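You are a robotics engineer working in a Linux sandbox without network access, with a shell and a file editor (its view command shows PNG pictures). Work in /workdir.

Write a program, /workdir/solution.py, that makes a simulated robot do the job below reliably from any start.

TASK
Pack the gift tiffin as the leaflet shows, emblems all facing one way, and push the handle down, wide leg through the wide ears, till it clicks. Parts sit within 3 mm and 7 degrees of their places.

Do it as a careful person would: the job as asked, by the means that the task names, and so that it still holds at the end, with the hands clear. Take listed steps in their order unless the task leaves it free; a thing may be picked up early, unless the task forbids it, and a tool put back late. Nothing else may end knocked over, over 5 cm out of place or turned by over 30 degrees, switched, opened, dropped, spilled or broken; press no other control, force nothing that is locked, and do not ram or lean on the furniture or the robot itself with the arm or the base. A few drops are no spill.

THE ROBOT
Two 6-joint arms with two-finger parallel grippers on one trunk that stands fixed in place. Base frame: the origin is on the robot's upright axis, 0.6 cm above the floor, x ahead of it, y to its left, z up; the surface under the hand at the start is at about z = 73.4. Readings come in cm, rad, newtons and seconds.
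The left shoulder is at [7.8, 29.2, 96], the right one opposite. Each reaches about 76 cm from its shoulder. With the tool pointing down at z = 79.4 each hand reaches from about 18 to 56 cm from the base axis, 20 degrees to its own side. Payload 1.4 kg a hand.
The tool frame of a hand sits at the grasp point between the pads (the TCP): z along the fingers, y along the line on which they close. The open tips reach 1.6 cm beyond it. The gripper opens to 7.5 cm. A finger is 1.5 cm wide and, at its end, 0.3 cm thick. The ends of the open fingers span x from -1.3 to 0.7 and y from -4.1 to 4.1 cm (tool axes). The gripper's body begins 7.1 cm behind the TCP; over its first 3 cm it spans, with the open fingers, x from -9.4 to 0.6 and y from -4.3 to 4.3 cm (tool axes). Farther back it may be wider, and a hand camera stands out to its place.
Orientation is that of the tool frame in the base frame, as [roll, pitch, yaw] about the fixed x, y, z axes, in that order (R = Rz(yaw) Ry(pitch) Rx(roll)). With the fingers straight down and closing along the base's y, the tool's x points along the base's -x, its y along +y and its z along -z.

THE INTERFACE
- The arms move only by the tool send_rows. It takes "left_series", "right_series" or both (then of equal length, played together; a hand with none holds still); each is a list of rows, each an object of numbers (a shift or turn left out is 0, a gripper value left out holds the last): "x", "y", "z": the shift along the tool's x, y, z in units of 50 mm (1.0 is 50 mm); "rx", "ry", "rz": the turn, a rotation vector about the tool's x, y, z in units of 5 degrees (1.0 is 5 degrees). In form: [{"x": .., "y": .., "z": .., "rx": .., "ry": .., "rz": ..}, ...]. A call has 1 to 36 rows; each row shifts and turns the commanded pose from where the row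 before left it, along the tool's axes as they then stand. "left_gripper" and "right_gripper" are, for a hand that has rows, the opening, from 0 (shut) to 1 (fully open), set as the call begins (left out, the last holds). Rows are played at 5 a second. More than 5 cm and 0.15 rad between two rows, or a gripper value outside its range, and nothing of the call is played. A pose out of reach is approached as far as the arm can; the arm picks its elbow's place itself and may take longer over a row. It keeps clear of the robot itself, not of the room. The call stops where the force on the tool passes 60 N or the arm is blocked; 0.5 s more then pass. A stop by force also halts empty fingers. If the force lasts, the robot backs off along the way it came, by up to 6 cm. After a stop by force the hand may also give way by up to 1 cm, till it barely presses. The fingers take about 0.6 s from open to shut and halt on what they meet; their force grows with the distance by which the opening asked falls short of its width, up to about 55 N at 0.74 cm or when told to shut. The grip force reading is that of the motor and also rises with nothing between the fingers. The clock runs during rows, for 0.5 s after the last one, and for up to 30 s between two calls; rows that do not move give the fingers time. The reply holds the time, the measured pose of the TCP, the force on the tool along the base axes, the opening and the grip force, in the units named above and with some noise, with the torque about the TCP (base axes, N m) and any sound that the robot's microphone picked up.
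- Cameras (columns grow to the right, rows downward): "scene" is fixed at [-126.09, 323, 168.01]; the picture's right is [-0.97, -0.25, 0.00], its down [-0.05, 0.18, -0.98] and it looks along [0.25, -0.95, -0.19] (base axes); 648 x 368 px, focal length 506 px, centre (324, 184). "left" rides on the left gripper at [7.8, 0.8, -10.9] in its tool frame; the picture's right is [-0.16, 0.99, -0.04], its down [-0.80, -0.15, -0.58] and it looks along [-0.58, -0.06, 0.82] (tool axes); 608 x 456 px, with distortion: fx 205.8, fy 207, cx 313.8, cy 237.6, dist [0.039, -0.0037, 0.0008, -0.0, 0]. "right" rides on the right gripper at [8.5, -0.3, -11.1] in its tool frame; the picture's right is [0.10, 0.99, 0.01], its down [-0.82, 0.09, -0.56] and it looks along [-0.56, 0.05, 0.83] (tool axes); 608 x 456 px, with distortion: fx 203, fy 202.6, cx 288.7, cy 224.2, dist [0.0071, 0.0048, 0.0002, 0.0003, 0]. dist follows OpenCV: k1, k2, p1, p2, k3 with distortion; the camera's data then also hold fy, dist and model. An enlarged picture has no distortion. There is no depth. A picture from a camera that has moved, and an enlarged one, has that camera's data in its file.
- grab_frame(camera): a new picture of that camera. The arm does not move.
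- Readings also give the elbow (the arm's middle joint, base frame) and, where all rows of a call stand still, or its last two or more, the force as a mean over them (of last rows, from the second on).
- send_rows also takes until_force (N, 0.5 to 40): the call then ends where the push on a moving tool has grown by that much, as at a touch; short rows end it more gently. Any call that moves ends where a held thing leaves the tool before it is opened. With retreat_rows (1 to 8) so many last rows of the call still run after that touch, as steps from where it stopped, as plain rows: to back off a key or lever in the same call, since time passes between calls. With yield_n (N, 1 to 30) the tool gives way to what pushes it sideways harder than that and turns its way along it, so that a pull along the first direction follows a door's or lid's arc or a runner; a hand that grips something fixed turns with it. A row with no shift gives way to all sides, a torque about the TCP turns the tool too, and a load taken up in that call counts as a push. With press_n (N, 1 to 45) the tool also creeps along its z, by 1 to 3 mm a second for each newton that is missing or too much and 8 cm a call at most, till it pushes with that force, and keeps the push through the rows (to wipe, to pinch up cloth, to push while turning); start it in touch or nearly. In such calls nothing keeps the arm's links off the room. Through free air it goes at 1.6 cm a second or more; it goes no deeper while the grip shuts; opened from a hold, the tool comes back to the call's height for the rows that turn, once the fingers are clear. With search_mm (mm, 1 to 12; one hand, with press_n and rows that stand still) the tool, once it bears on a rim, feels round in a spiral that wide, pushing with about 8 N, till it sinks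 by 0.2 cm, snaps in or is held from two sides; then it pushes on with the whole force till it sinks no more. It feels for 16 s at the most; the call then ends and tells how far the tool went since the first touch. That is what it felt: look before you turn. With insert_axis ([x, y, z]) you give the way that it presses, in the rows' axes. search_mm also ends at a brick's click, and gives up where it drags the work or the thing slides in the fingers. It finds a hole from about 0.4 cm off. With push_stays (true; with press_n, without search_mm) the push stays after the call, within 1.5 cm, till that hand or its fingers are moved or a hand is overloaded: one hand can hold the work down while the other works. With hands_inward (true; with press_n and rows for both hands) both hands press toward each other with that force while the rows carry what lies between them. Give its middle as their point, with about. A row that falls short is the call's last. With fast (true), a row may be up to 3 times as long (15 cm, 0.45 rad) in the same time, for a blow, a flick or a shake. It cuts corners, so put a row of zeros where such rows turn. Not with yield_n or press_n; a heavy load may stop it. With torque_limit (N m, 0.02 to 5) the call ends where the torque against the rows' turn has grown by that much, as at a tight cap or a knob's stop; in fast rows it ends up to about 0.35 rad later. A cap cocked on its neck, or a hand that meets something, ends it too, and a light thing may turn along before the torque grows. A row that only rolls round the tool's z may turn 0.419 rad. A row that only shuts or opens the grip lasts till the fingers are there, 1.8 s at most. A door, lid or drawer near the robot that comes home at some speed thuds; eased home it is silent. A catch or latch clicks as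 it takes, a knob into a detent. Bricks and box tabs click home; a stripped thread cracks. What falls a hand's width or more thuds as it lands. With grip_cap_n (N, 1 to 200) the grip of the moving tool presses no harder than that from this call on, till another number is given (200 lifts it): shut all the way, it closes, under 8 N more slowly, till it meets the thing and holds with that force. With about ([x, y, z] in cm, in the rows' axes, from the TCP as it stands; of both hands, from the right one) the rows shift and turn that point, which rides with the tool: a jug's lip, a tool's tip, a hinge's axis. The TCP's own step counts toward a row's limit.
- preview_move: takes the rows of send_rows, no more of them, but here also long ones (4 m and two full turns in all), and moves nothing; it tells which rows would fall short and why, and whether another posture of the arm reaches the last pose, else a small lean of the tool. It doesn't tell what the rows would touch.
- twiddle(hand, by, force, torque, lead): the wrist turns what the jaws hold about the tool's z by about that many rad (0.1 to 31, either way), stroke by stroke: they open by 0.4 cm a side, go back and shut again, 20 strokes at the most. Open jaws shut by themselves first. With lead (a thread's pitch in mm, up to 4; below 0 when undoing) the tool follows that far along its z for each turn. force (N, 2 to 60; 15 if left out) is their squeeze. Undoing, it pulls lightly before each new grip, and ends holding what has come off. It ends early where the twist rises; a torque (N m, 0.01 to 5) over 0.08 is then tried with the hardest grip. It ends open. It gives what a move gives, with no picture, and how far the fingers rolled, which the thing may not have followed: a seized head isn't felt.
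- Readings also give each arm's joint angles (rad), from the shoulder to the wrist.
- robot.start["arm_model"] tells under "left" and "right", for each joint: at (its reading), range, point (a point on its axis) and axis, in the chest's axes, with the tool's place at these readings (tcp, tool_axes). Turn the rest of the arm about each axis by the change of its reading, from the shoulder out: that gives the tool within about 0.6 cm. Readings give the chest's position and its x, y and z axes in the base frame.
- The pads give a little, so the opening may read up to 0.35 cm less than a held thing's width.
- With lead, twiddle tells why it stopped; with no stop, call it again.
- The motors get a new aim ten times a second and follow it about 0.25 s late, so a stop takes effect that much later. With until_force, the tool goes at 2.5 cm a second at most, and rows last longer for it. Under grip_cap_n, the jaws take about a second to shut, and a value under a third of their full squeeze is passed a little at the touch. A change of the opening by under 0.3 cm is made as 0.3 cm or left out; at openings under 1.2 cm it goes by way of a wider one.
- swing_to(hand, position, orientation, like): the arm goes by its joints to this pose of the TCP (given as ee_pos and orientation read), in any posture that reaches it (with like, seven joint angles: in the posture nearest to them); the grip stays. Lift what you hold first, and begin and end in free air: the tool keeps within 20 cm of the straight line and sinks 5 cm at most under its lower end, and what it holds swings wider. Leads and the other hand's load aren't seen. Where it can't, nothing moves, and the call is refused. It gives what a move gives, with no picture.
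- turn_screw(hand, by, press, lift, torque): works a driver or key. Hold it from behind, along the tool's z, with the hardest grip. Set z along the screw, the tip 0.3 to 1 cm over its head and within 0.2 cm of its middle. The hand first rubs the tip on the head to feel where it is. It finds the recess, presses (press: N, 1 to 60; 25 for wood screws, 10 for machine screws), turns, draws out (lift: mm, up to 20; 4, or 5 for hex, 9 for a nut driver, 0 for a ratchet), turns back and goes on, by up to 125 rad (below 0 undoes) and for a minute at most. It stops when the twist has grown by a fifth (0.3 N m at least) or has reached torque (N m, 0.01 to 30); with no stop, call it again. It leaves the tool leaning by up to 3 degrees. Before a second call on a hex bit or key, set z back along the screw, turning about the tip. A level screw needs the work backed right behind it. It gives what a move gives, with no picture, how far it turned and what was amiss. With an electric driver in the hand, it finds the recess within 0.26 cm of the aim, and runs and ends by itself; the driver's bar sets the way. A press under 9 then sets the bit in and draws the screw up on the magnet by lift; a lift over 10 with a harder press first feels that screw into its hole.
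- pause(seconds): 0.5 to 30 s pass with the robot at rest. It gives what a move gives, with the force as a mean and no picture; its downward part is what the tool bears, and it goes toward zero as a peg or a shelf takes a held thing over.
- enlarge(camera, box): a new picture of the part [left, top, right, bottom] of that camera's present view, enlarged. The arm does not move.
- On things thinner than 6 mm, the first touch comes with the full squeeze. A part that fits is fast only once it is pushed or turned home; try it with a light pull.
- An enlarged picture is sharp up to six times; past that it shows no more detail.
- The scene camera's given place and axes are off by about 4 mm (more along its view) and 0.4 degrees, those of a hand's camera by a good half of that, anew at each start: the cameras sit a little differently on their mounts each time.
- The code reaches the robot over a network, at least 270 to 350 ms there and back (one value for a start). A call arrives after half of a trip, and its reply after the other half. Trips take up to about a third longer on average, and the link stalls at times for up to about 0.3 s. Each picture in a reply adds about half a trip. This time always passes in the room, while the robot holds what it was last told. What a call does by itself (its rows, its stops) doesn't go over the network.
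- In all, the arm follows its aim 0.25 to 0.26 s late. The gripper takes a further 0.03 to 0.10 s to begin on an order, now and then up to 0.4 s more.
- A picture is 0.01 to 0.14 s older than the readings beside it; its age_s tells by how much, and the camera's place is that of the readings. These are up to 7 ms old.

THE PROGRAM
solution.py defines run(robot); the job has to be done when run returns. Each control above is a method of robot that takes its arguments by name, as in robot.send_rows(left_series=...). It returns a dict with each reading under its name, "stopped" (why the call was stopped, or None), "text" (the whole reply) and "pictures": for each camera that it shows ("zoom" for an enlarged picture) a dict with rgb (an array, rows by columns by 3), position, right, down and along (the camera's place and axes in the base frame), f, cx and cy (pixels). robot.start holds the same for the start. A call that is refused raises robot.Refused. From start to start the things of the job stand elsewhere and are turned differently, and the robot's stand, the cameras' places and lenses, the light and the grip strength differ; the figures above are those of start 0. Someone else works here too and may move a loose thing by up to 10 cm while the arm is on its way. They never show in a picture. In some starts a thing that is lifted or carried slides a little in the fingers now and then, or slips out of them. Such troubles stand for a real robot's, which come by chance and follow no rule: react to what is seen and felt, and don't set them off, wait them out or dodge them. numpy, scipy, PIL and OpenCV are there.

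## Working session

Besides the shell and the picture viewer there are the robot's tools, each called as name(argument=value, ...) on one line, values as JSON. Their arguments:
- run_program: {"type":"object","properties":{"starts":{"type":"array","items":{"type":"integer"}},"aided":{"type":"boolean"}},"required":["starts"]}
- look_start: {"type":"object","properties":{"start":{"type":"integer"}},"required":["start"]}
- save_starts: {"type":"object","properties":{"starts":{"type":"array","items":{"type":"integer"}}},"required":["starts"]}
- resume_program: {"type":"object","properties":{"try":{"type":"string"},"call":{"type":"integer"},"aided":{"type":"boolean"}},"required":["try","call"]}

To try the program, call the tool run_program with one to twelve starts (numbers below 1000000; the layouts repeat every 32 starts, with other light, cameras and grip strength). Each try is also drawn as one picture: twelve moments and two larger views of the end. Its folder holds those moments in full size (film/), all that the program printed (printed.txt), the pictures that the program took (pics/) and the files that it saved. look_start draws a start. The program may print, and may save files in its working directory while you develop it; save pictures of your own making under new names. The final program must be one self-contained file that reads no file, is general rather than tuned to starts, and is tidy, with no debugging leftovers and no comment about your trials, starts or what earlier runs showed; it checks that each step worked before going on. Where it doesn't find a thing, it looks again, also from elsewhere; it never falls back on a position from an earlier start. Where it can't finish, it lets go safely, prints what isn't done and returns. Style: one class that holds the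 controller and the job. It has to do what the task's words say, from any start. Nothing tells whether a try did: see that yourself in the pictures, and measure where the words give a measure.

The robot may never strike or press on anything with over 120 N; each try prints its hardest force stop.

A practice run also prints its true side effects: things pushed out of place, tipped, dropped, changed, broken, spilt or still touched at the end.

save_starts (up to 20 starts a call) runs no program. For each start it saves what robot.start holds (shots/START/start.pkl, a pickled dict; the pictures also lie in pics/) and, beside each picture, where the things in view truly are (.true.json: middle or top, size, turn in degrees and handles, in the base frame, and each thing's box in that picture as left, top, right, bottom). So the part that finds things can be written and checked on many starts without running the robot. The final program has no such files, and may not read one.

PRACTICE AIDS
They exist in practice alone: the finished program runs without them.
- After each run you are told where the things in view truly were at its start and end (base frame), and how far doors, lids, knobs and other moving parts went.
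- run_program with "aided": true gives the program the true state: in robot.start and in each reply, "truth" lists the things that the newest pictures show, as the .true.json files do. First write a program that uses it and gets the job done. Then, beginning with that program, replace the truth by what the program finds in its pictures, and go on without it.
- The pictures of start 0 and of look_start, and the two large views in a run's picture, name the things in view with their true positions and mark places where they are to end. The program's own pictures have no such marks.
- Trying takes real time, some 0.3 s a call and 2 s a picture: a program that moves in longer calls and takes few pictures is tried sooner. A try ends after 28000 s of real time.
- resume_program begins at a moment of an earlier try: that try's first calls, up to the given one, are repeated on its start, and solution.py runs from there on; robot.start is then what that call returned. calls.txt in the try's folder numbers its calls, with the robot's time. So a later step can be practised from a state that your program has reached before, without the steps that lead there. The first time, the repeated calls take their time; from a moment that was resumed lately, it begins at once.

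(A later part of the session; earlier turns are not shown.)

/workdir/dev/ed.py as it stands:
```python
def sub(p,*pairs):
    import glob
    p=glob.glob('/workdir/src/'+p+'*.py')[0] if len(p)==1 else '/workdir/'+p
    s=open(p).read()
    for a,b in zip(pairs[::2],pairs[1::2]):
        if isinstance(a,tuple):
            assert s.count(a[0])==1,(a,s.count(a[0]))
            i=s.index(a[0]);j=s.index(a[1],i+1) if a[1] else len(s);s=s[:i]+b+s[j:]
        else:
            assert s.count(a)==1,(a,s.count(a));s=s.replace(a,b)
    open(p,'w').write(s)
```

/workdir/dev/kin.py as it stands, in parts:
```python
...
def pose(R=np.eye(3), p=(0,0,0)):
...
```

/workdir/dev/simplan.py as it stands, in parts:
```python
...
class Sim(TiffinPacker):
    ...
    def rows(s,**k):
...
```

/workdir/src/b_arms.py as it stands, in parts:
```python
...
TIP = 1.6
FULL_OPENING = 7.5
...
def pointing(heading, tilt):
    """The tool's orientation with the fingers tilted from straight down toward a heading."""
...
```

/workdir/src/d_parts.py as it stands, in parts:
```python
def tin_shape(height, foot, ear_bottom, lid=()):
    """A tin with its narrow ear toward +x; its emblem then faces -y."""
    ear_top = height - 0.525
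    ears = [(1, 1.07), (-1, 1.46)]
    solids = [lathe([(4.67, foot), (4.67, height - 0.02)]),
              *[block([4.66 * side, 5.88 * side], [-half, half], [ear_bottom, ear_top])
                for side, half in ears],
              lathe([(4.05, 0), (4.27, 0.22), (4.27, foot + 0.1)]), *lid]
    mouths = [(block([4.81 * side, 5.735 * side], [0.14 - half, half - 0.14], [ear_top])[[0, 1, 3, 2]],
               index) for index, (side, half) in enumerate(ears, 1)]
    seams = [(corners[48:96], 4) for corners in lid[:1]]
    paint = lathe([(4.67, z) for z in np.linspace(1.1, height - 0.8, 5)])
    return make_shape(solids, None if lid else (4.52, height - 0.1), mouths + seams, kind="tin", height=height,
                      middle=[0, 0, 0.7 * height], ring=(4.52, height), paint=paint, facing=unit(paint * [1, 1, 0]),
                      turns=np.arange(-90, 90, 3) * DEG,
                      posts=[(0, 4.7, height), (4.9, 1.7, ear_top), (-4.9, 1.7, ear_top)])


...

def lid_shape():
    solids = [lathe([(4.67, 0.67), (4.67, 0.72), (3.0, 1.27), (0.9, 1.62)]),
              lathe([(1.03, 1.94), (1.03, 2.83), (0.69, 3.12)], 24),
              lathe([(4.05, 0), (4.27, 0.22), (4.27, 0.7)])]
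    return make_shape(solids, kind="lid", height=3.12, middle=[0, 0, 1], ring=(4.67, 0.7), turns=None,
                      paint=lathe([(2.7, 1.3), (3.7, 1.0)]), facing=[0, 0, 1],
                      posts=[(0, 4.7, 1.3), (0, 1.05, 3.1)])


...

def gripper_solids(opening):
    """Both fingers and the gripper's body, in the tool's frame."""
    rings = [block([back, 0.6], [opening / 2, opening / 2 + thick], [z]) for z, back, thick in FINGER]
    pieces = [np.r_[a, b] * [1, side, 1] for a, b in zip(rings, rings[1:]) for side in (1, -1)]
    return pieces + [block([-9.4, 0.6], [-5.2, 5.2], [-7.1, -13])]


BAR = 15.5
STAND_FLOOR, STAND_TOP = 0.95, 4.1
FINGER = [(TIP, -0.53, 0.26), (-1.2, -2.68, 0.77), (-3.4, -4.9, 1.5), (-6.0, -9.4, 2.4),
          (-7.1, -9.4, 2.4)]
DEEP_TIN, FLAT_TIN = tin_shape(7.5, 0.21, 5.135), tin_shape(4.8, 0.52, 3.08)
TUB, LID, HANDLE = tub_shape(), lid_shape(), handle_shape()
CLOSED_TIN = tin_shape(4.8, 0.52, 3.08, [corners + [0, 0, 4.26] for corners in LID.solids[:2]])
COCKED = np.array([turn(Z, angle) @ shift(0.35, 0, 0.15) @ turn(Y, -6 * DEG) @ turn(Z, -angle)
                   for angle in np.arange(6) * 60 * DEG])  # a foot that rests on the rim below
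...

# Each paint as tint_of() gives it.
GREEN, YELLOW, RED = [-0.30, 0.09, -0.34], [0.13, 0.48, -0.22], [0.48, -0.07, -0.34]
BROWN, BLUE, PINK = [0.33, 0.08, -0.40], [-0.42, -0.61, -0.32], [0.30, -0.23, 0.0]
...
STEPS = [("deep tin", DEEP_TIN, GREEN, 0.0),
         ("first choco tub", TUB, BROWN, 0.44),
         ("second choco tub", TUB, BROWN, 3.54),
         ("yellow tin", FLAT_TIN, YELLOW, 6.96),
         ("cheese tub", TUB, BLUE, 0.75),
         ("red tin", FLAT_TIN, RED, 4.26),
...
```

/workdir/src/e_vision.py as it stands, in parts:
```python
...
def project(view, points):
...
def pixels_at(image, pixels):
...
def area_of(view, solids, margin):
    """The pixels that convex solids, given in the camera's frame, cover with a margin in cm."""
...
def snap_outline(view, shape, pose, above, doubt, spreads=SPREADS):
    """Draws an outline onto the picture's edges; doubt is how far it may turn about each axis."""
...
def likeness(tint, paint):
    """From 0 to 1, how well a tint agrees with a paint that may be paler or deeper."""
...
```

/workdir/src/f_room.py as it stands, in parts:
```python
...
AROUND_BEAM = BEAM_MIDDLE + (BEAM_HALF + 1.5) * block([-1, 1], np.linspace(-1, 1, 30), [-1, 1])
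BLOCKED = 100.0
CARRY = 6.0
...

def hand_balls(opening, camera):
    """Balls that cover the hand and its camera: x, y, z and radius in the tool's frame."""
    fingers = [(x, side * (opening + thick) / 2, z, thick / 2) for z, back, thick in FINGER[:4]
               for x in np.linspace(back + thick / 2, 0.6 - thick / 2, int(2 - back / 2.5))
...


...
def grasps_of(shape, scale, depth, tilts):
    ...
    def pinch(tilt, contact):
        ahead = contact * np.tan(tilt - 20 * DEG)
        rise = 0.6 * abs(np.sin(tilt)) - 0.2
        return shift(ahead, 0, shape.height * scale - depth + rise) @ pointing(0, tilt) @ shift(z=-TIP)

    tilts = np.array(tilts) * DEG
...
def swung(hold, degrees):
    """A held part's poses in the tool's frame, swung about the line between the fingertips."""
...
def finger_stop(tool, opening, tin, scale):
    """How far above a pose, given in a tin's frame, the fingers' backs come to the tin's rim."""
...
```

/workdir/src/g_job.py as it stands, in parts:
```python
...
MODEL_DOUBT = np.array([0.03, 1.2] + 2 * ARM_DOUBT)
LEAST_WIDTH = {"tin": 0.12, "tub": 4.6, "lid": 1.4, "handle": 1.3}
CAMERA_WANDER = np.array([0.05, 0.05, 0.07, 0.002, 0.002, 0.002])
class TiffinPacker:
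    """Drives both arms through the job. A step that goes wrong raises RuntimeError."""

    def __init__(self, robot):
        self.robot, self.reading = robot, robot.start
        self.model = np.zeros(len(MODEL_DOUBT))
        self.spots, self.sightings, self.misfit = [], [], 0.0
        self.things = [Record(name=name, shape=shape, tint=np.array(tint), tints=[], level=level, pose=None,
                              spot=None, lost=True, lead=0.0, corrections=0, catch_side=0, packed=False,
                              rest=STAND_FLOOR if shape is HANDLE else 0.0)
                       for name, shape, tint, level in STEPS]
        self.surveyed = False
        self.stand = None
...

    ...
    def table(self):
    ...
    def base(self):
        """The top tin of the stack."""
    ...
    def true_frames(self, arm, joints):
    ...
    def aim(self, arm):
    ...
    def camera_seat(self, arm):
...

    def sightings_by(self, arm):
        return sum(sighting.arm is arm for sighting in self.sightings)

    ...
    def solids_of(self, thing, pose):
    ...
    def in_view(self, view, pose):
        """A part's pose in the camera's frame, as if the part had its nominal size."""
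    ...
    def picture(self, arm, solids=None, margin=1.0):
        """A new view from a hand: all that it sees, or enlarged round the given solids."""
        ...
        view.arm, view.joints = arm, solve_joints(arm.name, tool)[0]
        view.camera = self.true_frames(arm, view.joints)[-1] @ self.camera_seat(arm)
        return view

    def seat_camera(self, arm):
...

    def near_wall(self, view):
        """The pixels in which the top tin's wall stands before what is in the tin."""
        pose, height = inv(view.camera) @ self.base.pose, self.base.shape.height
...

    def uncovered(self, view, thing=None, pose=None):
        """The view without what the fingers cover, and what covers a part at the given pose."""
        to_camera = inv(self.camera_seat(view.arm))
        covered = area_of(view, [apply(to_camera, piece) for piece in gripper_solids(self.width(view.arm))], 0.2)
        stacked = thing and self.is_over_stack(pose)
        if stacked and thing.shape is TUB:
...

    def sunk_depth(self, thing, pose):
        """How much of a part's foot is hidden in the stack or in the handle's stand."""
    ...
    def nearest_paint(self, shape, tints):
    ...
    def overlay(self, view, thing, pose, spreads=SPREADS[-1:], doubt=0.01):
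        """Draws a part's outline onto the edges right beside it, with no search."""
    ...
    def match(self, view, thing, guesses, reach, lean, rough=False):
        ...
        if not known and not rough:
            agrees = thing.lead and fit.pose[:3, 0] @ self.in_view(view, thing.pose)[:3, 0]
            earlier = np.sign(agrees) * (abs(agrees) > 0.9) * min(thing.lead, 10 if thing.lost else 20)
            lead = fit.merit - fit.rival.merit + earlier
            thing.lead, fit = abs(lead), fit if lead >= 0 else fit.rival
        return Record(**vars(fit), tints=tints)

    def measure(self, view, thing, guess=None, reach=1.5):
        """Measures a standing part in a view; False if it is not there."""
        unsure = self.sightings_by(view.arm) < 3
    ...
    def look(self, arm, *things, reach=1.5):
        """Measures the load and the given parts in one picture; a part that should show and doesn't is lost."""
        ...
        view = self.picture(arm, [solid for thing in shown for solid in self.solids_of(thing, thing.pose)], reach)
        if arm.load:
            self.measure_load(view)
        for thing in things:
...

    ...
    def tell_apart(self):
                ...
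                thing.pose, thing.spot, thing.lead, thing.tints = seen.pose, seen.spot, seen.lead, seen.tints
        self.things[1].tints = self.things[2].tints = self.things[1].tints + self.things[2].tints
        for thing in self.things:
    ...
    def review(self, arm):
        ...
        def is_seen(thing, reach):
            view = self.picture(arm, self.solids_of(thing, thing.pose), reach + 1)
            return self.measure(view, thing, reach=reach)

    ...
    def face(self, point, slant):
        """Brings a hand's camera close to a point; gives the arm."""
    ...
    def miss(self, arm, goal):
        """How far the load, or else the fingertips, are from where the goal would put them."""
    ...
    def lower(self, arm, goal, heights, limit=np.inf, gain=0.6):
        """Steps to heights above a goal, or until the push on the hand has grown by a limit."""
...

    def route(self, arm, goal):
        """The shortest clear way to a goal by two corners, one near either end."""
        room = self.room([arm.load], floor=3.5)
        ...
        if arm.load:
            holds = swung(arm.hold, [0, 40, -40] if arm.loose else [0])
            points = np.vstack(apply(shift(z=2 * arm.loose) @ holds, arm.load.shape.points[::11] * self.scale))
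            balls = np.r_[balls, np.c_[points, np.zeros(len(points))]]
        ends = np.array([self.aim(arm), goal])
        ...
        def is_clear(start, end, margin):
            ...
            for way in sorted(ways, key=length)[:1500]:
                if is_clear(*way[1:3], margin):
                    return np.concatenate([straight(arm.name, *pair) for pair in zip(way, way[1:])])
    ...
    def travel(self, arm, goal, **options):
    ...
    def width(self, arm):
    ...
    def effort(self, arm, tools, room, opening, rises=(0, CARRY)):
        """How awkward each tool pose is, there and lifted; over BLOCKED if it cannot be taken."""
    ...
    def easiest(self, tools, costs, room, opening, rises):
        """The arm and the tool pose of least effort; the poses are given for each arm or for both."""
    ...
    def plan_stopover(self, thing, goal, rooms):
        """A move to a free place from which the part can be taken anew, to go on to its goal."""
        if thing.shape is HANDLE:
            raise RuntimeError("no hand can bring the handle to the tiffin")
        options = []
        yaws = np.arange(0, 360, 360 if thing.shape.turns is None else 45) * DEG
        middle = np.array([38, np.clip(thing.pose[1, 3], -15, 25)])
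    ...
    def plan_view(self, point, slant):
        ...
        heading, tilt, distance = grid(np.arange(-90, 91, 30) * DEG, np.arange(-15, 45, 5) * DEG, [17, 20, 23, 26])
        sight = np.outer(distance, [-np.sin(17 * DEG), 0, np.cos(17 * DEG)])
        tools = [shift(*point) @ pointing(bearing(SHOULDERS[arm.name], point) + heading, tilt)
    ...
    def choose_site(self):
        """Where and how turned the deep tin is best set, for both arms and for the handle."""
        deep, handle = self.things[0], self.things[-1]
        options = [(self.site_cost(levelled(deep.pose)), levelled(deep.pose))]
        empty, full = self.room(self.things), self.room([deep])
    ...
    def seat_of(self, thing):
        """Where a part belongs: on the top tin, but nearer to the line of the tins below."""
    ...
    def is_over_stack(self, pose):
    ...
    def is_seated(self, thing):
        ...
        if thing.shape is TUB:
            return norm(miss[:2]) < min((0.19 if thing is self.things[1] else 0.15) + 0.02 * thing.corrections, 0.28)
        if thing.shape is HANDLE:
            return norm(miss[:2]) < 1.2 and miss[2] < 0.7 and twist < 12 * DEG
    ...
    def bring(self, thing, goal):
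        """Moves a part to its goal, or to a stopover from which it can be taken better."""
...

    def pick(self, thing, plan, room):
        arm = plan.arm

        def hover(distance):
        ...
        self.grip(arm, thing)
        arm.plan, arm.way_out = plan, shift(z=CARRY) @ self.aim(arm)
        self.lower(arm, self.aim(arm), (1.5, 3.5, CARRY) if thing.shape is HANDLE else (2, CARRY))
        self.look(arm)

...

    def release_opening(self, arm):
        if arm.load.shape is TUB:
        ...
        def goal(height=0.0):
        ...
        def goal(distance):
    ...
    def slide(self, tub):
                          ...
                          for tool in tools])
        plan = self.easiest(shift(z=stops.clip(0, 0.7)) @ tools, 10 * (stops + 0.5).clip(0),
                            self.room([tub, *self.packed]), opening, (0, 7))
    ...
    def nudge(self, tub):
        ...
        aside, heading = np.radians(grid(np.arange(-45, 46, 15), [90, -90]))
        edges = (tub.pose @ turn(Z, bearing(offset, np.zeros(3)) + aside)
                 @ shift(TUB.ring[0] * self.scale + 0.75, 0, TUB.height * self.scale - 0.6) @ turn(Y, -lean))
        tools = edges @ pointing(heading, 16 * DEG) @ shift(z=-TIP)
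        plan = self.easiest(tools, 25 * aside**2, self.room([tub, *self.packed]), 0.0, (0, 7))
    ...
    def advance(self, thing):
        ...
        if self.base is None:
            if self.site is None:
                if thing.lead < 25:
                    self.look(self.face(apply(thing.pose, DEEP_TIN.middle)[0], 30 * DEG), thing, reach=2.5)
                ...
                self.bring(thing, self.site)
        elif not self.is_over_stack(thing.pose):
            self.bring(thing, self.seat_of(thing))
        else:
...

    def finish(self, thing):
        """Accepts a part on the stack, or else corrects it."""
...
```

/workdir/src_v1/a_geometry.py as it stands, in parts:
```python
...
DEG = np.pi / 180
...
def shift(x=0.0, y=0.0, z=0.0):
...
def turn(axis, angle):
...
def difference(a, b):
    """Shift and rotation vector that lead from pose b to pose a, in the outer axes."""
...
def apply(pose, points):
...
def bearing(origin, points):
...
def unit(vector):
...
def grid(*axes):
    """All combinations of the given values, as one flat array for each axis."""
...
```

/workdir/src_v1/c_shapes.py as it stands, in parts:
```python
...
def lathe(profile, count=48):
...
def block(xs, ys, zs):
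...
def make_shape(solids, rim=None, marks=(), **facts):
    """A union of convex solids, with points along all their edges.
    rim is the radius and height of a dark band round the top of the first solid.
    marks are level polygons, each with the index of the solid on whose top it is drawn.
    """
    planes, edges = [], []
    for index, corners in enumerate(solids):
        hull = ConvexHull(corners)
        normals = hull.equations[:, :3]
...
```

```bash
cd /workdir/dev && PYTHONPATH=. python3 - <<'E'
from ed import sub
sub('g',
"""            agrees = thing.lead and fit.pose[:3, 0] @ self.in_view(view, thing.pose)[:3, 0]
""",
"""            agrees = 0 if thing.pose is None else fit.pose[:3, 0] @ self.in_view(view, thing.pose)[:3, 0]
""",
"""            return norm(miss[:2]) < min((0.19 if thing is self.things[1] else 0.15) + 0.02 * thing.corrections, 0.28)
""",
"""            return norm(miss[:2]) < min(0.15 + 0.015 * thing.corrections, 0.28)
""",
"""        arm.plan, arm.way_out = plan, shift(z=CARRY) @ self.aim(arm)
        self.lower(arm, self.aim(arm), (1.5, 3.5, CARRY) if thing.shape is HANDLE else (2, CARRY))
""",
"""        lifts = [1.5, 3.5, CARRY] if thing.shape is HANDLE else [2, CARRY]
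        if thing.shape is HANDLE and self.is_over_stack(thing.pose):
            lifts += [8, 10, 12]
        arm.plan, arm.way_out = plan, shift(z=lifts[-1]) @ self.aim(arm)
        self.lower(arm, self.aim(arm), lifts)
""")
E
cd /workdir; awk 'length>110 {print FILENAME":"FNR": "length}' src/*.py | wc -l; awk 'length>100' src/*.py | wc -l; awk 'length>110 {print FILENAME":"FNR": "$0}' src/*.py; which black ruff pyflakes flake8 pylint; python3 -c "import pyflakes" 
```

```text
18
73
src/d_parts.py:13:     return make_shape(solids, None if lid else (4.52, height - 0.1), mouths + seams, kind="tin", height=height,
src/d_parts.py:14:                       middle=[0, 0, 0.7 * height], ring=(4.52, height), paint=paint, facing=unit(paint * [1, 1, 0]),
src/d_parts.py:44:     return make_shape(solids, kind="handle", height=BAR + 1, middle=[0, 0, BAR], ring=(None, BAR), turns=np.zeros(1),
src/g_job.py:211:         covered = area_of(view, [apply(to_camera, piece) for piece in gripper_solids(self.width(view.arm))], 0.2)
src/g_job.py:238:         return self.base.shape.height - (pose - self.base.pose)[2, 3] / self.scale + (-0.3 if thing.shape is LID else 0.3)
src/g_job.py:349:         """Measures the load and the given parts in one picture; a part that should show and doesn't is lost."""
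src/g_job.py:351:         view = self.picture(arm, [solid for thing in shown for solid in self.solids_of(thing, thing.pose)], reach)
src/g_job.py:355:             if not self.measure(view, thing, reach=reach) and self.overlay(view, thing, thing.pose).shown > 0.4:
src/g_job.py:364:         seen = apply(inv(view.camera), np.dstack([xs, ys, 0 * xs + self.table + (thing.rest + height) * self.scale]))
src/g_job.py:396:             if not taken and self.measure(self.picture(view.arm, self.solids_of(thing, guess), 1.5), thing, guess):
src/g_job.py:498:                 raise RuntimeError(f"the {arm.name} hand stopped: {self.reading['stopped'] or 'out of reach'}")
src/g_job.py:565:         tops = [(apply(pose, np.array([x, 0, top]) * self.scale)[0], radius) for x, radius, top in shape.posts]
src/g_job.py:574:             points = np.vstack(apply(shift(z=2 * arm.loose) @ holds, arm.load.shape.points[::11] * self.scale))
src/g_job.py:676:         rises = (0, 7, 13.5) if thing.shape is HANDLE else (0, 10 if thing is self.things[1] and final else CARRY)
src/g_job.py:682:         return Record(cost=costs.min(), arm=self.arms[side], grasp=grasps[tuple(way)], opening=opening, goal=goal, final=final)
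src/g_job.py:732:         heading, tilt, distance = grid(np.arange(-90, 91, 30) * DEG, np.arange(-15, 45, 5) * DEG, [17, 20, 23, 26])
src/g_job.py:761:         rise = shift(z=sum(thing.level for thing in self.things if thing.shape.turns is not None) * self.scale)
src/g_job.py:886:         self.travel(arm, shift(z=CARRY + 3 * (arm.loose and thing.shape is not HANDLE)) @ place @ inv(arm.hold))which: no black in (/usr/local/sbin:/usr/local/bin:/usr/sbin:/usr/bin:/sbin:/bin)
which: no ruff in (/usr/local/sbin:/usr/local/bin:/usr/sbin:/usr/bin:/sbin:/bin)
which: no pyflakes in (/usr/local/sbin:/usr/local/bin:/usr/sbin:/usr/bin:/sbin:/bin)
which: no flake8 in (/usr/local/sbin:/usr/local/bin:/usr/sbin:/usr/bin:/sbin:/bin)
which: no pylint in (/usr/local/sbin:/usr/local/bin:/usr/sbin:/usr/bin:/sbin:/bin)
Traceback (most recent call last):
  File "<string>", line 1, in <module>
    import pyflakes
ModuleNotFoundError: No module named 'pyflakes'
```

```bash
cd /workdir && grep -n "agrees = \|0.015 \* thing.corrections\|lifts" src/g_job.py; ls runs | tail -3; awk 'length>100 {print FILENAME":"FNR": "$0}' src/*.py | cut -c5-
```

```text
272:            agrees = 0 if thing.pose is None else fit.pose[:3, 0] @ self.in_view(view, thing.pose)[:3, 0]
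785:            return norm(miss[:2]) < min(0.15 + 0.015 * thing.corrections, 0.28)
821:        lifts = [1.5, 3.5, CARRY] if thing.shape is HANDLE else [2, CARRY]
823:            lifts += [8, 10, 12]
824:        arm.plan, arm.way_out = plan, shift(z=lifts[-1]) @ self.aim(arm)
825:        self.lower(arm, self.aim(arm), lifts)
042_start79
042_start80
042_start81
a_geometry.py:66:     """For each frame, how a point moves and turns as the frame shifts along and turns about its axes."""
d_parts.py:9:     mouths = [(block([4.81 * side, 5.735 * side], [0.14 - half, half - 0.14], [ear_top])[[0, 1, 3, 2]],
d_parts.py:13:     return make_shape(solids, None if lid else (4.52, height - 0.1), mouths + seams, kind="tin", height=height,
d_parts.py:14:                       middle=[0, 0, 0.7 * height], ring=(4.52, height), paint=paint, facing=unit(paint * [1, 1, 0]),
d_parts.py:21:     return make_shape([body], kind="tub", height=3.1, middle=[0, 0, 2], ring=(2.72, 3.0), turns=None,
d_parts.py:30:     return make_shape(solids, kind="lid", height=3.12, middle=[0, 0, 1], ring=(4.67, 0.7), turns=None,
d_parts.py:44:     return make_shape(solids, kind="handle", height=BAR + 1, middle=[0, 0, BAR], ring=(None, BAR), turns=np.zeros(1),
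d_parts.py:51:     rings = [block([back, 0.6], [opening / 2, opening / 2 + thick], [z]) for z, back, thick in FINGER]
f_room.py:10: LOOKOUTS = [("left", -15, -5, -35), ("left", -30, 15, -35), ("left", 30, -5, 0), ("left", 45, 15, 0),
f_room.py:11:             ("right", 45, 15, 35), ("right", 0, 25, -70), ("right", 15, 25, 35), ("right", 15, 0, 0),
f_room.py:12:             ("left", -45, 35, -35), ("left", -10, 28, 0), ("left", 15, 5, -35), ("left", 30, -5, 35),
f_room.py:23:     return np.array(fingers + body + wrist + [(3, 0, -13, 1.0), (*apply(camera, [0, 0, -2])[0], 2.2)])
f_room.py:39:         gaps = np.minimum(gaps, np.hypot(aside.clip(0), over.clip(0)) + np.maximum(aside, over).clip(None, 0))
f_room.py:44:     """Tool poses in a part's frame, as [way to hold it, turn about a round part], and their costs."""
f_room.py:48:         return shift(ahead, 0, shape.height * scale - depth + rise) @ pointing(0, tilt) @ shift(z=-TIP)
g_job.py:19:         self.things = [Record(name=name, shape=shape, tint=np.array(tint), tints=[], level=level, pose=None,
g_job.py:20:                               spot=None, lost=True, lead=0.0, corrections=0, catch_side=0, packed=False,
g_job.py:97:         """Where a sighting puts its part, the slopes by the model, and the arm's and fit's noise."""
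g_job.py:139:         covariance = inv(fit.information + np.diag([1] * 5 + [100])) + np.diag([0] * 3 + [0.004**2] * 3)
g_job.py:161:                 view.camera = self.true_frames(view.arm, view.joints)[-1] @ self.camera_seat(view.arm)
g_job.py:199:         pixels = project(lens, apply(inv(view.camera), block(range(35, 58), range(-15, 30), [self.table])))
g_job.py:200:         arm.table_colour = np.median(pixels_at(lens.rgb, pixels[pixels_at(lens.clear, pixels) > 0]), axis=0)
g_job.py:206:         return area_of(view, self.solids_of(self.base, pose)[:1], 0.1) & (1 - area_of(view, [mouth], -0.1))
g_job.py:211:         covered = area_of(view, [apply(to_camera, piece) for piece in gripper_solids(self.width(view.arm))], 0.2)
g_job.py:238:         return self.base.shape.height - (pose - self.base.pose)[2, 3] / self.scale + (-0.3 if thing.shape is LID else 0.3)
g_job.py:249:         return (self.nearest_paint(thing.shape, tints) == own).all() and likeness(tints[0], own) > 0.15
g_job.py:253:         return snap_outline(self.uncovered(view, thing, pose), thing.shape, self.in_view(view, pose),
g_job.py:265:         if fit.shown * fit.support < 0.28 or fit.support < (0.5 if rough else 0.7 if thing.lost else 0.6):
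g_job.py:272:             agrees = 0 if thing.pose is None else fit.pose[:3, 0] @ self.in_view(view, thing.pose)[:3, 0]
g_job.py:273:             earlier = np.sign(agrees) * (abs(agrees) > 0.9) * min(thing.lead, 10 if thing.lost else 20)
g_job.py:287:         fit = max(filter(None, fits), key=lambda fit: fit.support + 0.04 * (fit is fits[0]), default=None)
g_job.py:295:             slips = slips[:, None] + np.random.uniform(-share, share, (24, 400, 4)) * [1.3, 1.3, 20, 28]
g_job.py:297:             poses = tool @ shift(x, 0, z) @ swung(arm.hold @ bar @ turn(X, roll * DEG) @ inv(bar), swing)
g_job.py:335:         self.measure(self.picture(arm, self.solids_of(self.base, self.base.pose)), self.base, reach=0.8)
g_job.py:349:         """Measures the load and the given parts in one picture; a part that should show and doesn't is lost."""
g_job.py:351:         view = self.picture(arm, [solid for thing in shown for solid in self.solids_of(thing, thing.pose)], reach)
g_job.py:355:             if not self.measure(view, thing, reach=reach) and self.overlay(view, thing, thing.pose).shown > 0.4:
g_job.py:364:         seen = apply(inv(view.camera), np.dstack([xs, ys, 0 * xs + self.table + (thing.rest + height) * self.scale]))
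g_job.py:396:             if not taken and self.measure(self.picture(view.arm, self.solids_of(thing, guess), 1.5), thing, guess):
g_job.py:401:         """Looks for all lost parts from where the hand is; tubs first, as they fix the table's height."""
g_job.py:410:         """Gives the parts of each shape the names that suit their paints best, and notes the paints."""
g_job.py:416:                 thing.pose, thing.spot, thing.lead, thing.tints = seen.pose, seen.spot, seen.lead, seen.tints
g_job.py:423:         """Calibrates an arm by known parts in plain view: one without a twin, then the outermost."""
g_job.py:459:             view = self.picture(self.face(top, 35 * DEG), self.solids_of(thing, self.seat_of(thing)), 3)
g_job.py:491:             self.reading = self.robot.send_rows(**{arm.name + "_series": rows[first:first + 36]}, **options)
g_job.py:498:                 raise RuntimeError(f"the {arm.name} hand stopped: {self.reading['stopped'] or 'out of reach'}")
g_job.py:521:         """Steps to a goal until the soft joints have brought the hand there, within cm and twist."""
g_job.py:565:         tops = [(apply(pose, np.array([x, 0, top]) * self.scale)[0], radius) for x, radius, top in shape.posts]
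g_job.py:574:             points = np.vstack(apply(shift(z=2 * arm.loose) @ holds, arm.load.shape.points[::11] * self.scale))
g_job.py:595:         for sidesteps, margin in (([0], 2.0), ([0, 7, -7, 16, -16], 2.0), ([0, 4, -4, 11, -11], 1.0)):
g_job.py:596:             ways = itertools.product(ends[:1], *[corners(end, sidesteps, margin) for end in ends], [goal])
g_job.py:641:         cost = 0.1 / slack.clip(0.01) + 1.5 / gap.clip(0.1, 3) + 0.25 * (joints[0, ..., 4:]**2).sum(axis=-1)
g_job.py:646:         return np.random.default_rng(self.setbacks).random(size) * np.clip(2 * self.setbacks - 2, 0, 8)
g_job.py:649:         """The arm and the tool pose of least effort; the poses are given for each arm or for both."""
g_job.py:651:         costs = costs + np.array([self.effort(arm, poses, room, opening, rises) + (arm is not self.busy)
g_job.py:676:         rises = (0, 7, 13.5) if thing.shape is HANDLE else (0, 10 if thing is self.things[1] and final else CARRY)
g_job.py:682:         return Record(cost=costs.min(), arm=self.arms[side], grasp=grasps[tuple(way)], opening=opening, goal=goal, final=final)
g_job.py:719:         """The best arm and tool pose to push the lid or the handle down, with the wrist above it."""
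g_job.py:731:         """The best arm and tool pose to see a point past the fingers, that far from straight down."""
g_job.py:732:         heading, tilt, distance = grid(np.arange(-90, 91, 30) * DEG, np.arange(-15, 45, 5) * DEG, [17, 20, 23, 26])
g_job.py:761:         rise = shift(z=sum(thing.level for thing in self.things if thing.shape.turns is not None) * self.scale)
g_job.py:807:             return grasp @ shift(z=-distance) if thing.shape is HANDLE else shift(z=distance) @ grasp
g_job.py:860:         """Of the poses given for the load, the one that suits the arm best; a round load may turn."""
g_job.py:886:         self.travel(arm, shift(z=CARRY + 3 * (arm.loose and thing.shape is not HANDLE)) @ place @ inv(arm.hold))
g_job.py:912:             stop = finger_stop(inv(base.pose) @ goal(), self.release_opening(arm), base.shape, self.scale)
g_job.py:950:         """Brings the empty fingers to a planned pose in the top tin, along a line, checking by eye."""
g_job.py:969:         """Takes a tub between the fingers where it stands, and slides it to the middle of its tin."""
g_job.py:973:         stops = np.array([finger_stop(inv(self.base.pose) @ tool, opening, self.base.shape, self.scale)
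g_job.py:990:         """Pushes a tub that is too deep to be gripped to the middle, with the shut fingers' side."""
g_job.py:994:                  @ shift(TUB.ring[0] * self.scale + 0.75, 0, TUB.height * self.scale - 0.6) @ turn(Y, -lean))
g_job.py:1033:         """Pushes down a few newtons more at a time, up to a force, a click or a swerve, and eases off."""
g_job.py:1068:                 self.lower(arm, shift(*0.35 * thing.catch_side * place[:3, 1]) @ tool, (0.6, 0.6, 0.3, 0.0))
g_job.py:1089:                     self.look(self.face(apply(thing.pose, DEEP_TIN.middle)[0], 30 * DEG), thing, reach=2.5)
```

```bash
cd /workdir && mkdir -p old && cat src/*.py > old/before_tidy.py && cp -r src old/src_before_tidy && cd dev && PYTHONPATH=. python3 - <<'E'
from ed import sub
sub('a',
'''"""For each frame, how a point moves and turns as the frame shifts along and turns about its axes."""''',
'''"""For each frame, how a point moves and turns with shifts along and turns about its axes."""''')
sub('d',
('    mouths = [(block', '    seams = '),
'''    mouths = []
    for index, (side, half) in enumerate(ears, 1):
        corners = block([4.81 * side, 5.735 * side], [0.14 - half, half - 0.14], [ear_top])
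        mouths.append((corners[[0, 1, 3, 2]], index))
''',
('    return make_shape(solids, None if lid', '                      posts=[(0, 4.7, height)'),
'''    rim = None if lid else (4.52, height - 0.1)
    return make_shape(solids, rim, mouths + seams, kind="tin", height=height,
                      middle=[0, 0, 0.7 * height], ring=(4.52, height), paint=paint,
                      facing=unit(paint * [1, 1, 0]), turns=np.arange(-90, 90, 3) * DEG,
''',
('    return make_shape([body]', '\n\n\ndef lid_shape'),
'''    return make_shape([body], kind="tub", height=3.1, middle=[0, 0, 2], ring=(2.72, 3.0),
                      paint=lathe([(1.9, 3.1), (2.25, 3.1)]), facing=[0, 0, 1], turns=None,
                      posts=[(0, 2.75, 3.1)])''',
('    return make_shape(solids, kind="lid"', '                      posts=[(0, 4.7, 1.3)'),
'''    return make_shape(solids, kind="lid", height=3.12, middle=[0, 0, 1], ring=(4.67, 0.7),
                      paint=lathe([(2.7, 1.3), (3.7, 1.0)]), facing=[0, 0, 1], turns=None,
''',
('    return make_shape(solids, kind="handle"', '\n\n\ndef gripper_solids'),
'''    return make_shape(solids, kind="handle", height=BAR + 1, middle=[0, 0, BAR], ring=(None, BAR),
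                      paint=block(np.linspace(-3.4, 3.4, 30), [0], [BAR]), facing=[0, 0, 1],
                      turns=np.zeros(1), posts=[(2.3 * k, 1.4, BAR + 1) for k in range(-2, 3)])''',
'''    rings = [block([back, 0.6], [opening / 2, opening / 2 + thick], [z]) for z, back, thick in FINGER]
''','''    rings = [block([back, 0.6], [opening / 2, opening / 2 + thick], [z])
             for z, back, thick in FINGER]
''',
'''BAR = 15.5
STAND_FLOOR, STAND_TOP = 0.95, 4.1
FINGER = [''','''BAR = 15.5  # height of the handle's bar over its tips
STAND_FLOOR, STAND_TOP = 0.95, 4.1  # heights in the stand that holds the handle at first

# Sections of a finger: z, the x of its back, and its thickness.
FINGER = [''',
'''          (-7.1, -9.4, 2.4)]
DEEP_TIN''','''          (-7.1, -9.4, 2.4)]
FINGERTIPS = make_shape(gripper_solids(FULL_OPENING)[:2], middle=[0, 0, 0], turns=None)
DEEP_TIN''',
('COCKED = ', '\n# Each paint'),
'''
# How a tin or the lid lies, against its seat, if its foot rests on the rim below.
COCKED = np.array([turn(Z, angle) @ shift(0.35, 0, 0.15) @ turn(Y, -6 * DEG) @ turn(Z, -angle)
                   for angle in np.arange(6) * 60 * DEG])
''')
sub('c',
'''    marks are level polygons, each with the index of the solid on whose top it is drawn.
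''','''    marks are level polygons, each with the index of the solid on whose top it is drawn.
    A part's facts are its kind, height and middle; ring, the radius and height of the circle by
    which it is sought; paint and facing, points and normals of its painted surface; turns, the
    yaws to try in a fit (None if it is round); and posts (x, radius, top) that cover it.
''')
sub('f',
('BLOCKED = 100.0','\n\ndef hand_balls'),
'''BLOCKED = 100.0  # the cost of a pose that cannot be taken
CARRY = 6.0  # how far a part is lifted before it travels
PARKING = {"left": 50 * DEG, "right": -40 * DEG}

# Hand, heading, tilt and roll in degrees; the first six show the whole table.
LOOKOUTS = [("left", -15, -5, -35), ("left", -30, 15, -35), ("left", 30, -5, 0),
            ("left", 45, 15, 0), ("right", 45, 15, 35), ("right", 0, 25, -70),
            ("right", 15, 25, 35), ("right", 15, 0, 0), ("left", -45, 35, -35),
            ("left", -10, 28, 0), ("left", 15, 5, -35), ("left", 30, -5, 35), ("left", 60, 15, 70)]
''',
'''    return np.array(fingers + body + wrist + [(3, 0, -13, 1.0), (*apply(camera, [0, 0, -2])[0], 2.2)])
''','''    bracket = [(3, 0, -13, 1.0), (*apply(camera, [0, 0, -2])[0], 2.2)]
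    return np.array(fingers + body + wrist + bracket)
''',
'''        gaps = np.minimum(gaps, np.hypot(aside.clip(0), over.clip(0)) + np.maximum(aside, over).clip(None, 0))
''','''        inside = np.maximum(aside, over).clip(None, 0)
        gaps = np.minimum(gaps, np.hypot(aside.clip(0), over.clip(0)) + inside)
''',
'''"""Tool poses in a part's frame, as [way to hold it, turn about a round part], and their costs."""''',
'''"""Tool poses in a part's frame, as [way to hold it, turn about it], and the ways' costs."""''',
'''        rise = 0.6 * abs(np.sin(tilt)) - 0.2
        return shift(ahead, 0, shape.height * scale - depth + rise) @ pointing(0, tilt) @ shift(z=-TIP)
''','''        height = shape.height * scale - depth + 0.6 * abs(np.sin(tilt)) - 0.2
        return shift(ahead, 0, height) @ pointing(0, tilt) @ shift(z=-TIP)
''')
sub('g',
('LEAST_WIDTH = {','\n\nclass '),
'''CAMERA_WANDER = np.array([0.05, 0.05, 0.07, 0.002, 0.002, 0.002])  # what the model leaves out
LEAST_WIDTH = {"tin": 0.12, "tub": 4.6, "lid": 1.4, "handle": 1.3}  # of fingers that hold a part
''',
('        self.things = [Record','        self.surveyed = False'),
'''        self.things = [Record(name=name, shape=shape, tint=np.array(tint), tints=[], level=level,
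                              pose=None, spot=None, rest=STAND_FLOOR if shape is HANDLE else 0.0,
                              lost=True, lead=0.0, corrections=0, catch_side=0, packed=False)
                       for name, shape, tint, level in STEPS]
        self.deep_tin, self.lower_tub, self.upper_tub, *_, self.handle = self.things
''',
'''    """Drives both arms through the job. A step that goes wrong raises RuntimeError."""
''','''    """Drives both arms through the job. A step that goes wrong raises RuntimeError.

    A spot is a place where a part has stood, shared by all its sightings there. A thing's `rest`
    is the height of its foot over the table (None while unknown), and its `lead` how much better
    it has fitted this way round than the other. An arm's `wanted` joints are where it is to be,
    its `lead` what the command needs beyond them, its `hold` the load's pose in the tool's frame,
    and its `way_out` the pose to which it can back off.
    """
''',
'''    def sightings_by(self, arm):''','''    def camera_at(self, arm, joints):
        return self.true_frames(arm, joints)[-1] @ self.camera_seat(arm)

    def sightings_by(self, arm):''',
'''"""Where a sighting puts its part, the slopes by the model, and the arm's and fit's noise."""''',
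'''"""Where a sighting puts its part, its slopes by the model, and the noise of arm and fit."""''',
'''        covariance = inv(fit.information + np.diag([1] * 5 + [100])) + np.diag([0] * 3 + [0.004**2] * 3)
''','''        covariance = (inv(fit.information + np.diag([1] * 5 + [100]))
                      + np.diag([0] * 3 + [0.004**2] * 3))
''',
'''                view.camera = self.true_frames(view.arm, view.joints)[-1] @ self.camera_seat(view.arm)
''','''                view.camera = self.camera_at(view.arm, view.joints)
''',
'''        view.camera = self.true_frames(arm, view.joints)[-1] @ self.camera_seat(arm)
        return view
''','''        view.camera = self.camera_at(arm, view.joints)
        return view

    def close_up(self, arm, thing, pose, margin):
        return self.picture(arm, self.solids_of(thing, pose), margin)
''',
('        pixels = project(lens, apply(inv(view.camera), block(range','\n    def near_wall'),
'''        patch = block(range(35, 58), range(-15, 30), [self.table])
        pixels = project(lens, apply(inv(view.camera), patch))
        colours = pixels_at(lens.rgb, pixels[pixels_at(lens.clear, pixels) > 0])
        arm.table_colour = np.median(colours, axis=0)
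''',
'''        return area_of(view, self.solids_of(self.base, pose)[:1], 0.1) & (1 - area_of(view, [mouth], -0.1))
''','''        body = self.solids_of(self.base, pose)[0]
        return area_of(view, [body], 0.1) & (1 - area_of(view, [mouth], -0.1))
''',
'''        to_camera = inv(self.camera_seat(view.arm))
        covered = area_of(view, [apply(to_camera, piece) for piece in gripper_solids(self.width(view.arm))], 0.2)
''','''        to_camera, gripper = inv(self.camera_seat(view.arm)), gripper_solids(self.width(view.arm))
        covered = area_of(view, [apply(to_camera, piece) for piece in gripper], 0.2)
''',
'''        return self.base.shape.height - (pose - self.base.pose)[2, 3] / self.scale + (-0.3 if thing.shape is LID else 0.3)
''','''        depth = self.base.shape.height - (pose - self.base.pose)[2, 3] / self.scale
        return depth - 0.3 if thing.shape is LID else depth + 0.3
''',
'''        return (self.nearest_paint(thing.shape, tints) == own).all() and likeness(tints[0], own) > 0.15
''','''        nearest = self.nearest_paint(thing.shape, tints)
        return (nearest == own).all() and likeness(tints[0], own) > 0.15
''',
'''        return snap_outline(self.uncovered(view, thing, pose), thing.shape, self.in_view(view, pose),
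                            self.sunk_depth(thing, pose), [doubt] * 3, spreads)
''','''        view, sunk = self.uncovered(view, thing, pose), self.sunk_depth(thing, pose)
        return snap_outline(view, thing.shape, self.in_view(view, pose), sunk, [doubt] * 3, spreads)
''',
'''        if fit.shown * fit.support < 0.28 or fit.support < (0.5 if rough else 0.7 if thing.lost else 0.6):
''','''        enough = 0.5 if rough else 0.7 if thing.lost else 0.6
        if fit.shown * fit.support < 0.28 or fit.support < enough:
''',
('            agrees = 0 if thing','            thing.lead, fit = '),
'''            lead = fit.merit - fit.rival.merit
            if thing.pose is not None:
                agrees = fit.pose[:3, 0] @ self.in_view(view, thing.pose)[:3, 0]
                if abs(agrees) > 0.9:
                    lead += np.sign(agrees) * min(thing.lead, 10 if thing.lost else 20)
''',
'''        fit = max(filter(None, fits), key=lambda fit: fit.support + 0.04 * (fit is fits[0]), default=None)
''','''        fit = max(filter(None, fits), default=None,
                  key=lambda fit: fit.support + 0.04 * (fit is fits[0]))
''',
'''            slips = slips[:, None] + np.random.uniform(-share, share, (24, 400, 4)) * [1.3, 1.3, 20, 28]
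''','''            changes = np.random.uniform(-share, share, (24, 400, 4)) * [1.3, 1.3, 20, 28]
            slips = slips[:, None] + changes
''',
'''            poses = tool @ shift(x, 0, z) @ swung(arm.hold @ bar @ turn(X, roll * DEG) @ inv(bar), swing)
''','''            rolled = arm.hold @ bar @ turn(X, roll * DEG) @ inv(bar)
            poses = tool @ shift(x, 0, z) @ swung(rolled, swing)
''',
'''        self.measure(self.picture(arm, self.solids_of(self.base, self.base.pose)), self.base, reach=0.8)
''','''        self.measure(self.close_up(arm, self.base, self.base.pose, 1.0), self.base, reach=0.8)
''',
('        """Measures the load and the given parts in one','        if arm.load:\n            self.measure_load'),
'''        """Measures the load and some parts in one picture; one that ought to show there must."""
        shown = [*things, arm.load] if arm.load else things
        solids = [solid for thing in shown for solid in self.solids_of(thing, thing.pose)]
        view = self.picture(arm, solids, reach)
''',
'''            if not self.measure(view, thing, reach=reach) and self.overlay(view, thing, thing.pose).shown > 0.4:
''','''            found = self.measure(view, thing, reach=reach)
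            if not found and self.overlay(view, thing, thing.pose).shown > 0.4:
''',
'''        seen = apply(inv(view.camera), np.dstack([xs, ys, 0 * xs + self.table + (thing.rest + height) * self.scale]))
''','''        zs = np.full_like(xs, self.table + (thing.rest + height) * self.scale)
        seen = apply(inv(view.camera), np.dstack([xs, ys, zs]))
''',
'''        view.camera = self.true_frames(view.arm, view.joints)[-1] @ self.camera_seat(view.arm)
        if not thing.packed:''','''        view.camera = self.camera_at(view.arm, view.joints)
        if not thing.packed:''',
'''            if not taken and self.measure(self.picture(view.arm, self.solids_of(thing, guess), 1.5), thing, guess):
''','''            if not taken and self.measure(self.close_up(view.arm, thing, guess, 1.5), thing, guess):
''',
'''"""Looks for all lost parts from where the hand is; tubs first, as they fix the table's height."""''',
'''"""Looks for lost parts from where the hand is; tubs first, to fix the table's height."""''',
'''"""Gives the parts of each shape the names that suit their paints best, and notes the paints."""''',
'''"""Names the parts of each shape as their paints suit best, and notes those paints."""''',
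'''                thing.pose, thing.spot, thing.lead, thing.tints = seen.pose, seen.spot, seen.lead, seen.tints
        self.things[1].tints = self.things[2].tints = self.things[1].tints + self.things[2].tints
''','''                thing.pose, thing.spot = seen.pose, seen.spot
                thing.lead, thing.tints = seen.lead, seen.tints
        self.lower_tub.tints = self.upper_tub.tints = self.lower_tub.tints + self.upper_tub.tints
''',
'''"""Calibrates an arm by known parts in plain view: one without a twin, then the outermost."""''',
'''"""Calibrates an arm by parts in plain view: one without a twin, then the outermost."""''',
'''            view = self.picture(arm, self.solids_of(thing, thing.pose), reach + 1)
''','''            view = self.close_up(arm, thing, thing.pose, reach + 1)
''',
'''            view = self.picture(self.face(top, 35 * DEG), self.solids_of(thing, self.seat_of(thing)), 3)
''','''            view = self.close_up(self.face(top, 35 * DEG), thing, self.seat_of(thing), 3)
''',
'''            self.reading = self.robot.send_rows(**{arm.name + "_series": rows[first:first + 36]}, **options)
''','''            options[arm.name + "_series"] = rows[first:first + 36]
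            self.reading = self.robot.send_rows(**options)
''',
'''                raise RuntimeError(f"the {arm.name} hand stopped: {self.reading['stopped'] or 'out of reach'}")
''','''                reason = self.reading["stopped"] or "out of reach"
                raise RuntimeError(f"the {arm.name} hand stopped: {reason}")
''',
'''"""Steps to a goal until the soft joints have brought the hand there, within cm and twist."""''',
'''"""Steps to a goal until the soft joints have let the hand get that near to it."""''',
('        tops = [(apply(pose','\n    def route'),
'''        x, radii, tops = np.transpose(shape.posts) * self.scale
        x, y, tops = apply(pose, np.c_[x, 0 * x, tops]).T
        return list(zip(x, y, radii, tops))
''',
('            holds = swung(arm.hold, [0, 40','            balls = np.r_[balls'),
'''            holds = shift(z=2) @ swung(arm.hold, [0, 40, -40]) if arm.loose else arm.hold[None]
            points = np.vstack(apply(holds, arm.load.shape.points[::11] * self.scale))
''',
('        for sidesteps, margin in (([0], 2.0)','                if is_clear(*way'),
'''        for sidesteps, margin in (([0], 2), ([0, 7, -7, 16, -16], 2), ([0, 4, -4, 11, -11], 1)):
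            first, second = [corners(end, sidesteps, margin) for end in ends]
            ways = itertools.product(ends[:1], first, second, [goal])
            for way in sorted(ways, key=length)[:1500]:
''',
'''        cost = 0.1 / slack.clip(0.01) + 1.5 / gap.clip(0.1, 3) + 0.25 * (joints[0, ..., 4:]**2).sum(axis=-1)
''','''        twist = (joints[0, ..., 4:]**2).sum(axis=-1)
        cost = 0.1 / slack.clip(0.01) + 1.5 / gap.clip(0.1, 3) + 0.25 * twist
''',
'''        return np.random.default_rng(self.setbacks).random(size) * np.clip(2 * self.setbacks - 2, 0, 8)
''','''        weight = np.clip(2 * self.setbacks - 2, 0, 8)
        return weight * np.random.default_rng(self.setbacks).random(size)
''',
'''"""The arm and the tool pose of least effort; the poses are given for each arm or for both."""''',
'''"""The arm and tool pose of least effort; the poses are given for each arm or for both."""''',
'''        costs = costs + np.array([self.effort(arm, poses, room, opening, rises) + (arm is not self.busy)
                                  for arm, poses in zip(self.arms, tools)])
''','''        costs = np.array([self.effort(arm, poses, room, opening, rises) + (arm is not self.busy)
                          for arm, poses in zip(self.arms, tools)]) + costs
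''',
'''        rises = (0, 7, 13.5) if thing.shape is HANDLE else (0, 10 if thing is self.things[1] and final else CARRY)
''','''        deep = final and thing is self.lower_tub
        rises = (0, 7, 13.5) if thing.shape is HANDLE else (0, 10 if deep else CARRY)
''',
'''        return Record(cost=costs.min(), arm=self.arms[side], grasp=grasps[tuple(way)], opening=opening, goal=goal, final=final)
''','''        return Record(cost=costs.min(), arm=self.arms[side], grasp=grasps[tuple(way)],
                      opening=opening, goal=goal, final=final)
''',
'''"""The best arm and tool pose to push the lid or the handle down, with the wrist above it."""''',
'''"""The best arm and tool pose to push the lid or handle down, with the wrist above it."""''',
('        """The best arm and tool pose to see a point','        sight = np.outer'),
'''        """The best arm and tool pose to see a point past the fingers, at a slant from above."""
        heading, tilt, distance = grid(np.arange(-90, 91, 30) * DEG, np.arange(-15, 45, 5) * DEG,
                                       [17, 20, 23, 26])
''',
'''        deep, handle = self.things[0], self.things[-1]
''','''        deep, handle = self.deep_tin, self.handle
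''',
'''        rise = shift(z=sum(thing.level for thing in self.things if thing.shape.turns is not None) * self.scale)
''','''        levels = [thing.level for thing in self.things if thing.shape.kind in ("tin", "handle")]
        rise = shift(z=sum(levels) * self.scale)
''',
'''            return grasp @ shift(z=-distance) if thing.shape is HANDLE else shift(z=distance) @ grasp
''','''            if thing.shape is HANDLE:
                return grasp @ shift(z=-distance)
            return shift(z=distance) @ grasp
''',
'''    def pick(self, thing, plan, room):
''','''    def pick(self, thing, plan, room):
        """Closes in on a part, looking again on the way, then grips it, lifts it and checks it."""
''',
'''"""Of the poses given for the load, the one that suits the arm best; a round load may turn."""''',
'''"""Of some poses for the load, the one that suits the arm best; a round load may turn."""''',
'''        self.travel(arm, shift(z=CARRY + 3 * (arm.loose and thing.shape is not HANDLE)) @ place @ inv(arm.hold))
''','''        height = CARRY + 3 if arm.loose and thing.shape is not HANDLE else CARRY
        self.travel(arm, shift(z=height) @ place @ inv(arm.hold))
''',
'''            stop = finger_stop(inv(base.pose) @ goal(), self.release_opening(arm), base.shape, self.scale)
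''','''            stop = self.rim_stop(goal(), self.release_opening(arm))
''',
'''"""Brings the empty fingers to a planned pose in the top tin, along a line, checking by eye."""''',
'''"""Brings the empty fingers along a line to a pose in the top tin, checking by eye."""''',
'''"""Takes a tub between the fingers where it stands, and slides it to the middle of its tin."""''',
'''"""Grips a tub where it stands in its tin, and moves it over to the middle."""''',
('        stops = np.array([finger_stop','        plan = self.easiest(shift(z=stops'),
'''        stops = np.array([self.rim_stop(tool, opening) for tool in tools])
''',
'''    def release_opening(self, arm):''','''    def rim_stop(self, tool, opening):
        return finger_stop(inv(self.base.pose) @ tool, opening, self.base.shape, self.scale)

    def release_opening(self, arm):''',
'''"""Pushes a tub that is too deep to be gripped to the middle, with the shut fingers' side."""''',
'''"""Pushes a tub that is too deep for a grip to the middle, with the shut fingers' side."""''',
('        edges = (tub.pose @ turn(Z, bearing','        tools = edges @ pointing'),
'''        edge = shift(TUB.ring[0] * self.scale + 0.75, 0, TUB.height * self.scale - 0.6)
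        edges = tub.pose @ turn(Z, bearing(offset, np.zeros(3)) + aside) @ edge @ turn(Y, -lean)
''',
'''"""Pushes down a few newtons more at a time, up to a force, a click or a swerve, and eases off."""''',
'''"""Pushes down ever harder, up to a force, a click or a swerve, and eases off."""''',
'''                self.lower(arm, shift(*0.35 * thing.catch_side * place[:3, 1]) @ tool, (0.6, 0.6, 0.3, 0.0))
''','''                aside = shift(*0.35 * thing.catch_side * place[:3, 1])
                self.lower(arm, aside @ tool, (0.6, 0.6, 0.3, 0.0))
''',
('''            if self.site is None:
                if thing.lead''','        elif not self.is_over_stack(thing.pose):\n            self.bring'),
'''            self.begin_stack(thing)
''',
'''    def finish(self, thing):''','''    def begin_stack(self, tin):
        """Accepts the deep tin where the arms can do the whole job, or else moves it there."""
        if self.site is None:
            if tin.lead < 25:
                self.look(self.face(apply(tin.pose, DEEP_TIN.middle)[0], 30 * DEG), tin, reach=2.5)
            self.site = self.choose_site()
        tin.packed = norm(difference(tin.pose, self.site) * [1, 1, 0, 0, 0, 8]) < 1.5
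        if not tin.packed:
            self.bring(tin, self.site)

    def finish(self, thing):''')
p='/workdir/src/g_job.py';s=open(p).read()
s=s.replace('self.things[1]','self.lower_tub').replace('self.things[2]','self.upper_tub')
open(p,'w').write(s)
E
cd /workdir; awk 'length>100 {print FILENAME":"FNR": "$0}' src/*.py | cut -c5-; cat src/*.py > old/after_tidy.py; ls runs/042_start79 | grep -v "fit_\|state_"; ls dev
```

```text
calls.txt
film
film.png
log.pkl
pics
printed.txt
solution.py
trace.txt
bias.py
cal.py
cal2.py
cal3.py
cand.py
clicks.py
cock.py
col.py
col2.pkl
col2.py
col3.py
cover.py
ctl.py
dbg.py
dims.pkl
e1.py
e2.py
e3.py
e4.py
e5.py
e6.py
e7.py
e8.py
ed.py
fit1.py
fit2.py
fit3.py
fit3b.py
fits.pkl
fits.py
fits2.pkl
fits3.pkl
gain.py
harness.py
held.pkl
held.py
kin.py
lay.py
lib.py
lidcal.py
lids.py
mkheld.py
nudges.py
po.py
press.py
press2.py
presses.pkl
relerr.py
sheet.py
shove.py
simplan.py
slides.py
st.py
stages.py
stiff.py
stiff2.py
stiff3.py
sum.sh
t1.py
t2.py
tins.py
tips.py
track.py
tubs.py
tubtrack.py
vis0.py
x52.py
x_tub.py
xoff.py
xtr.py
```

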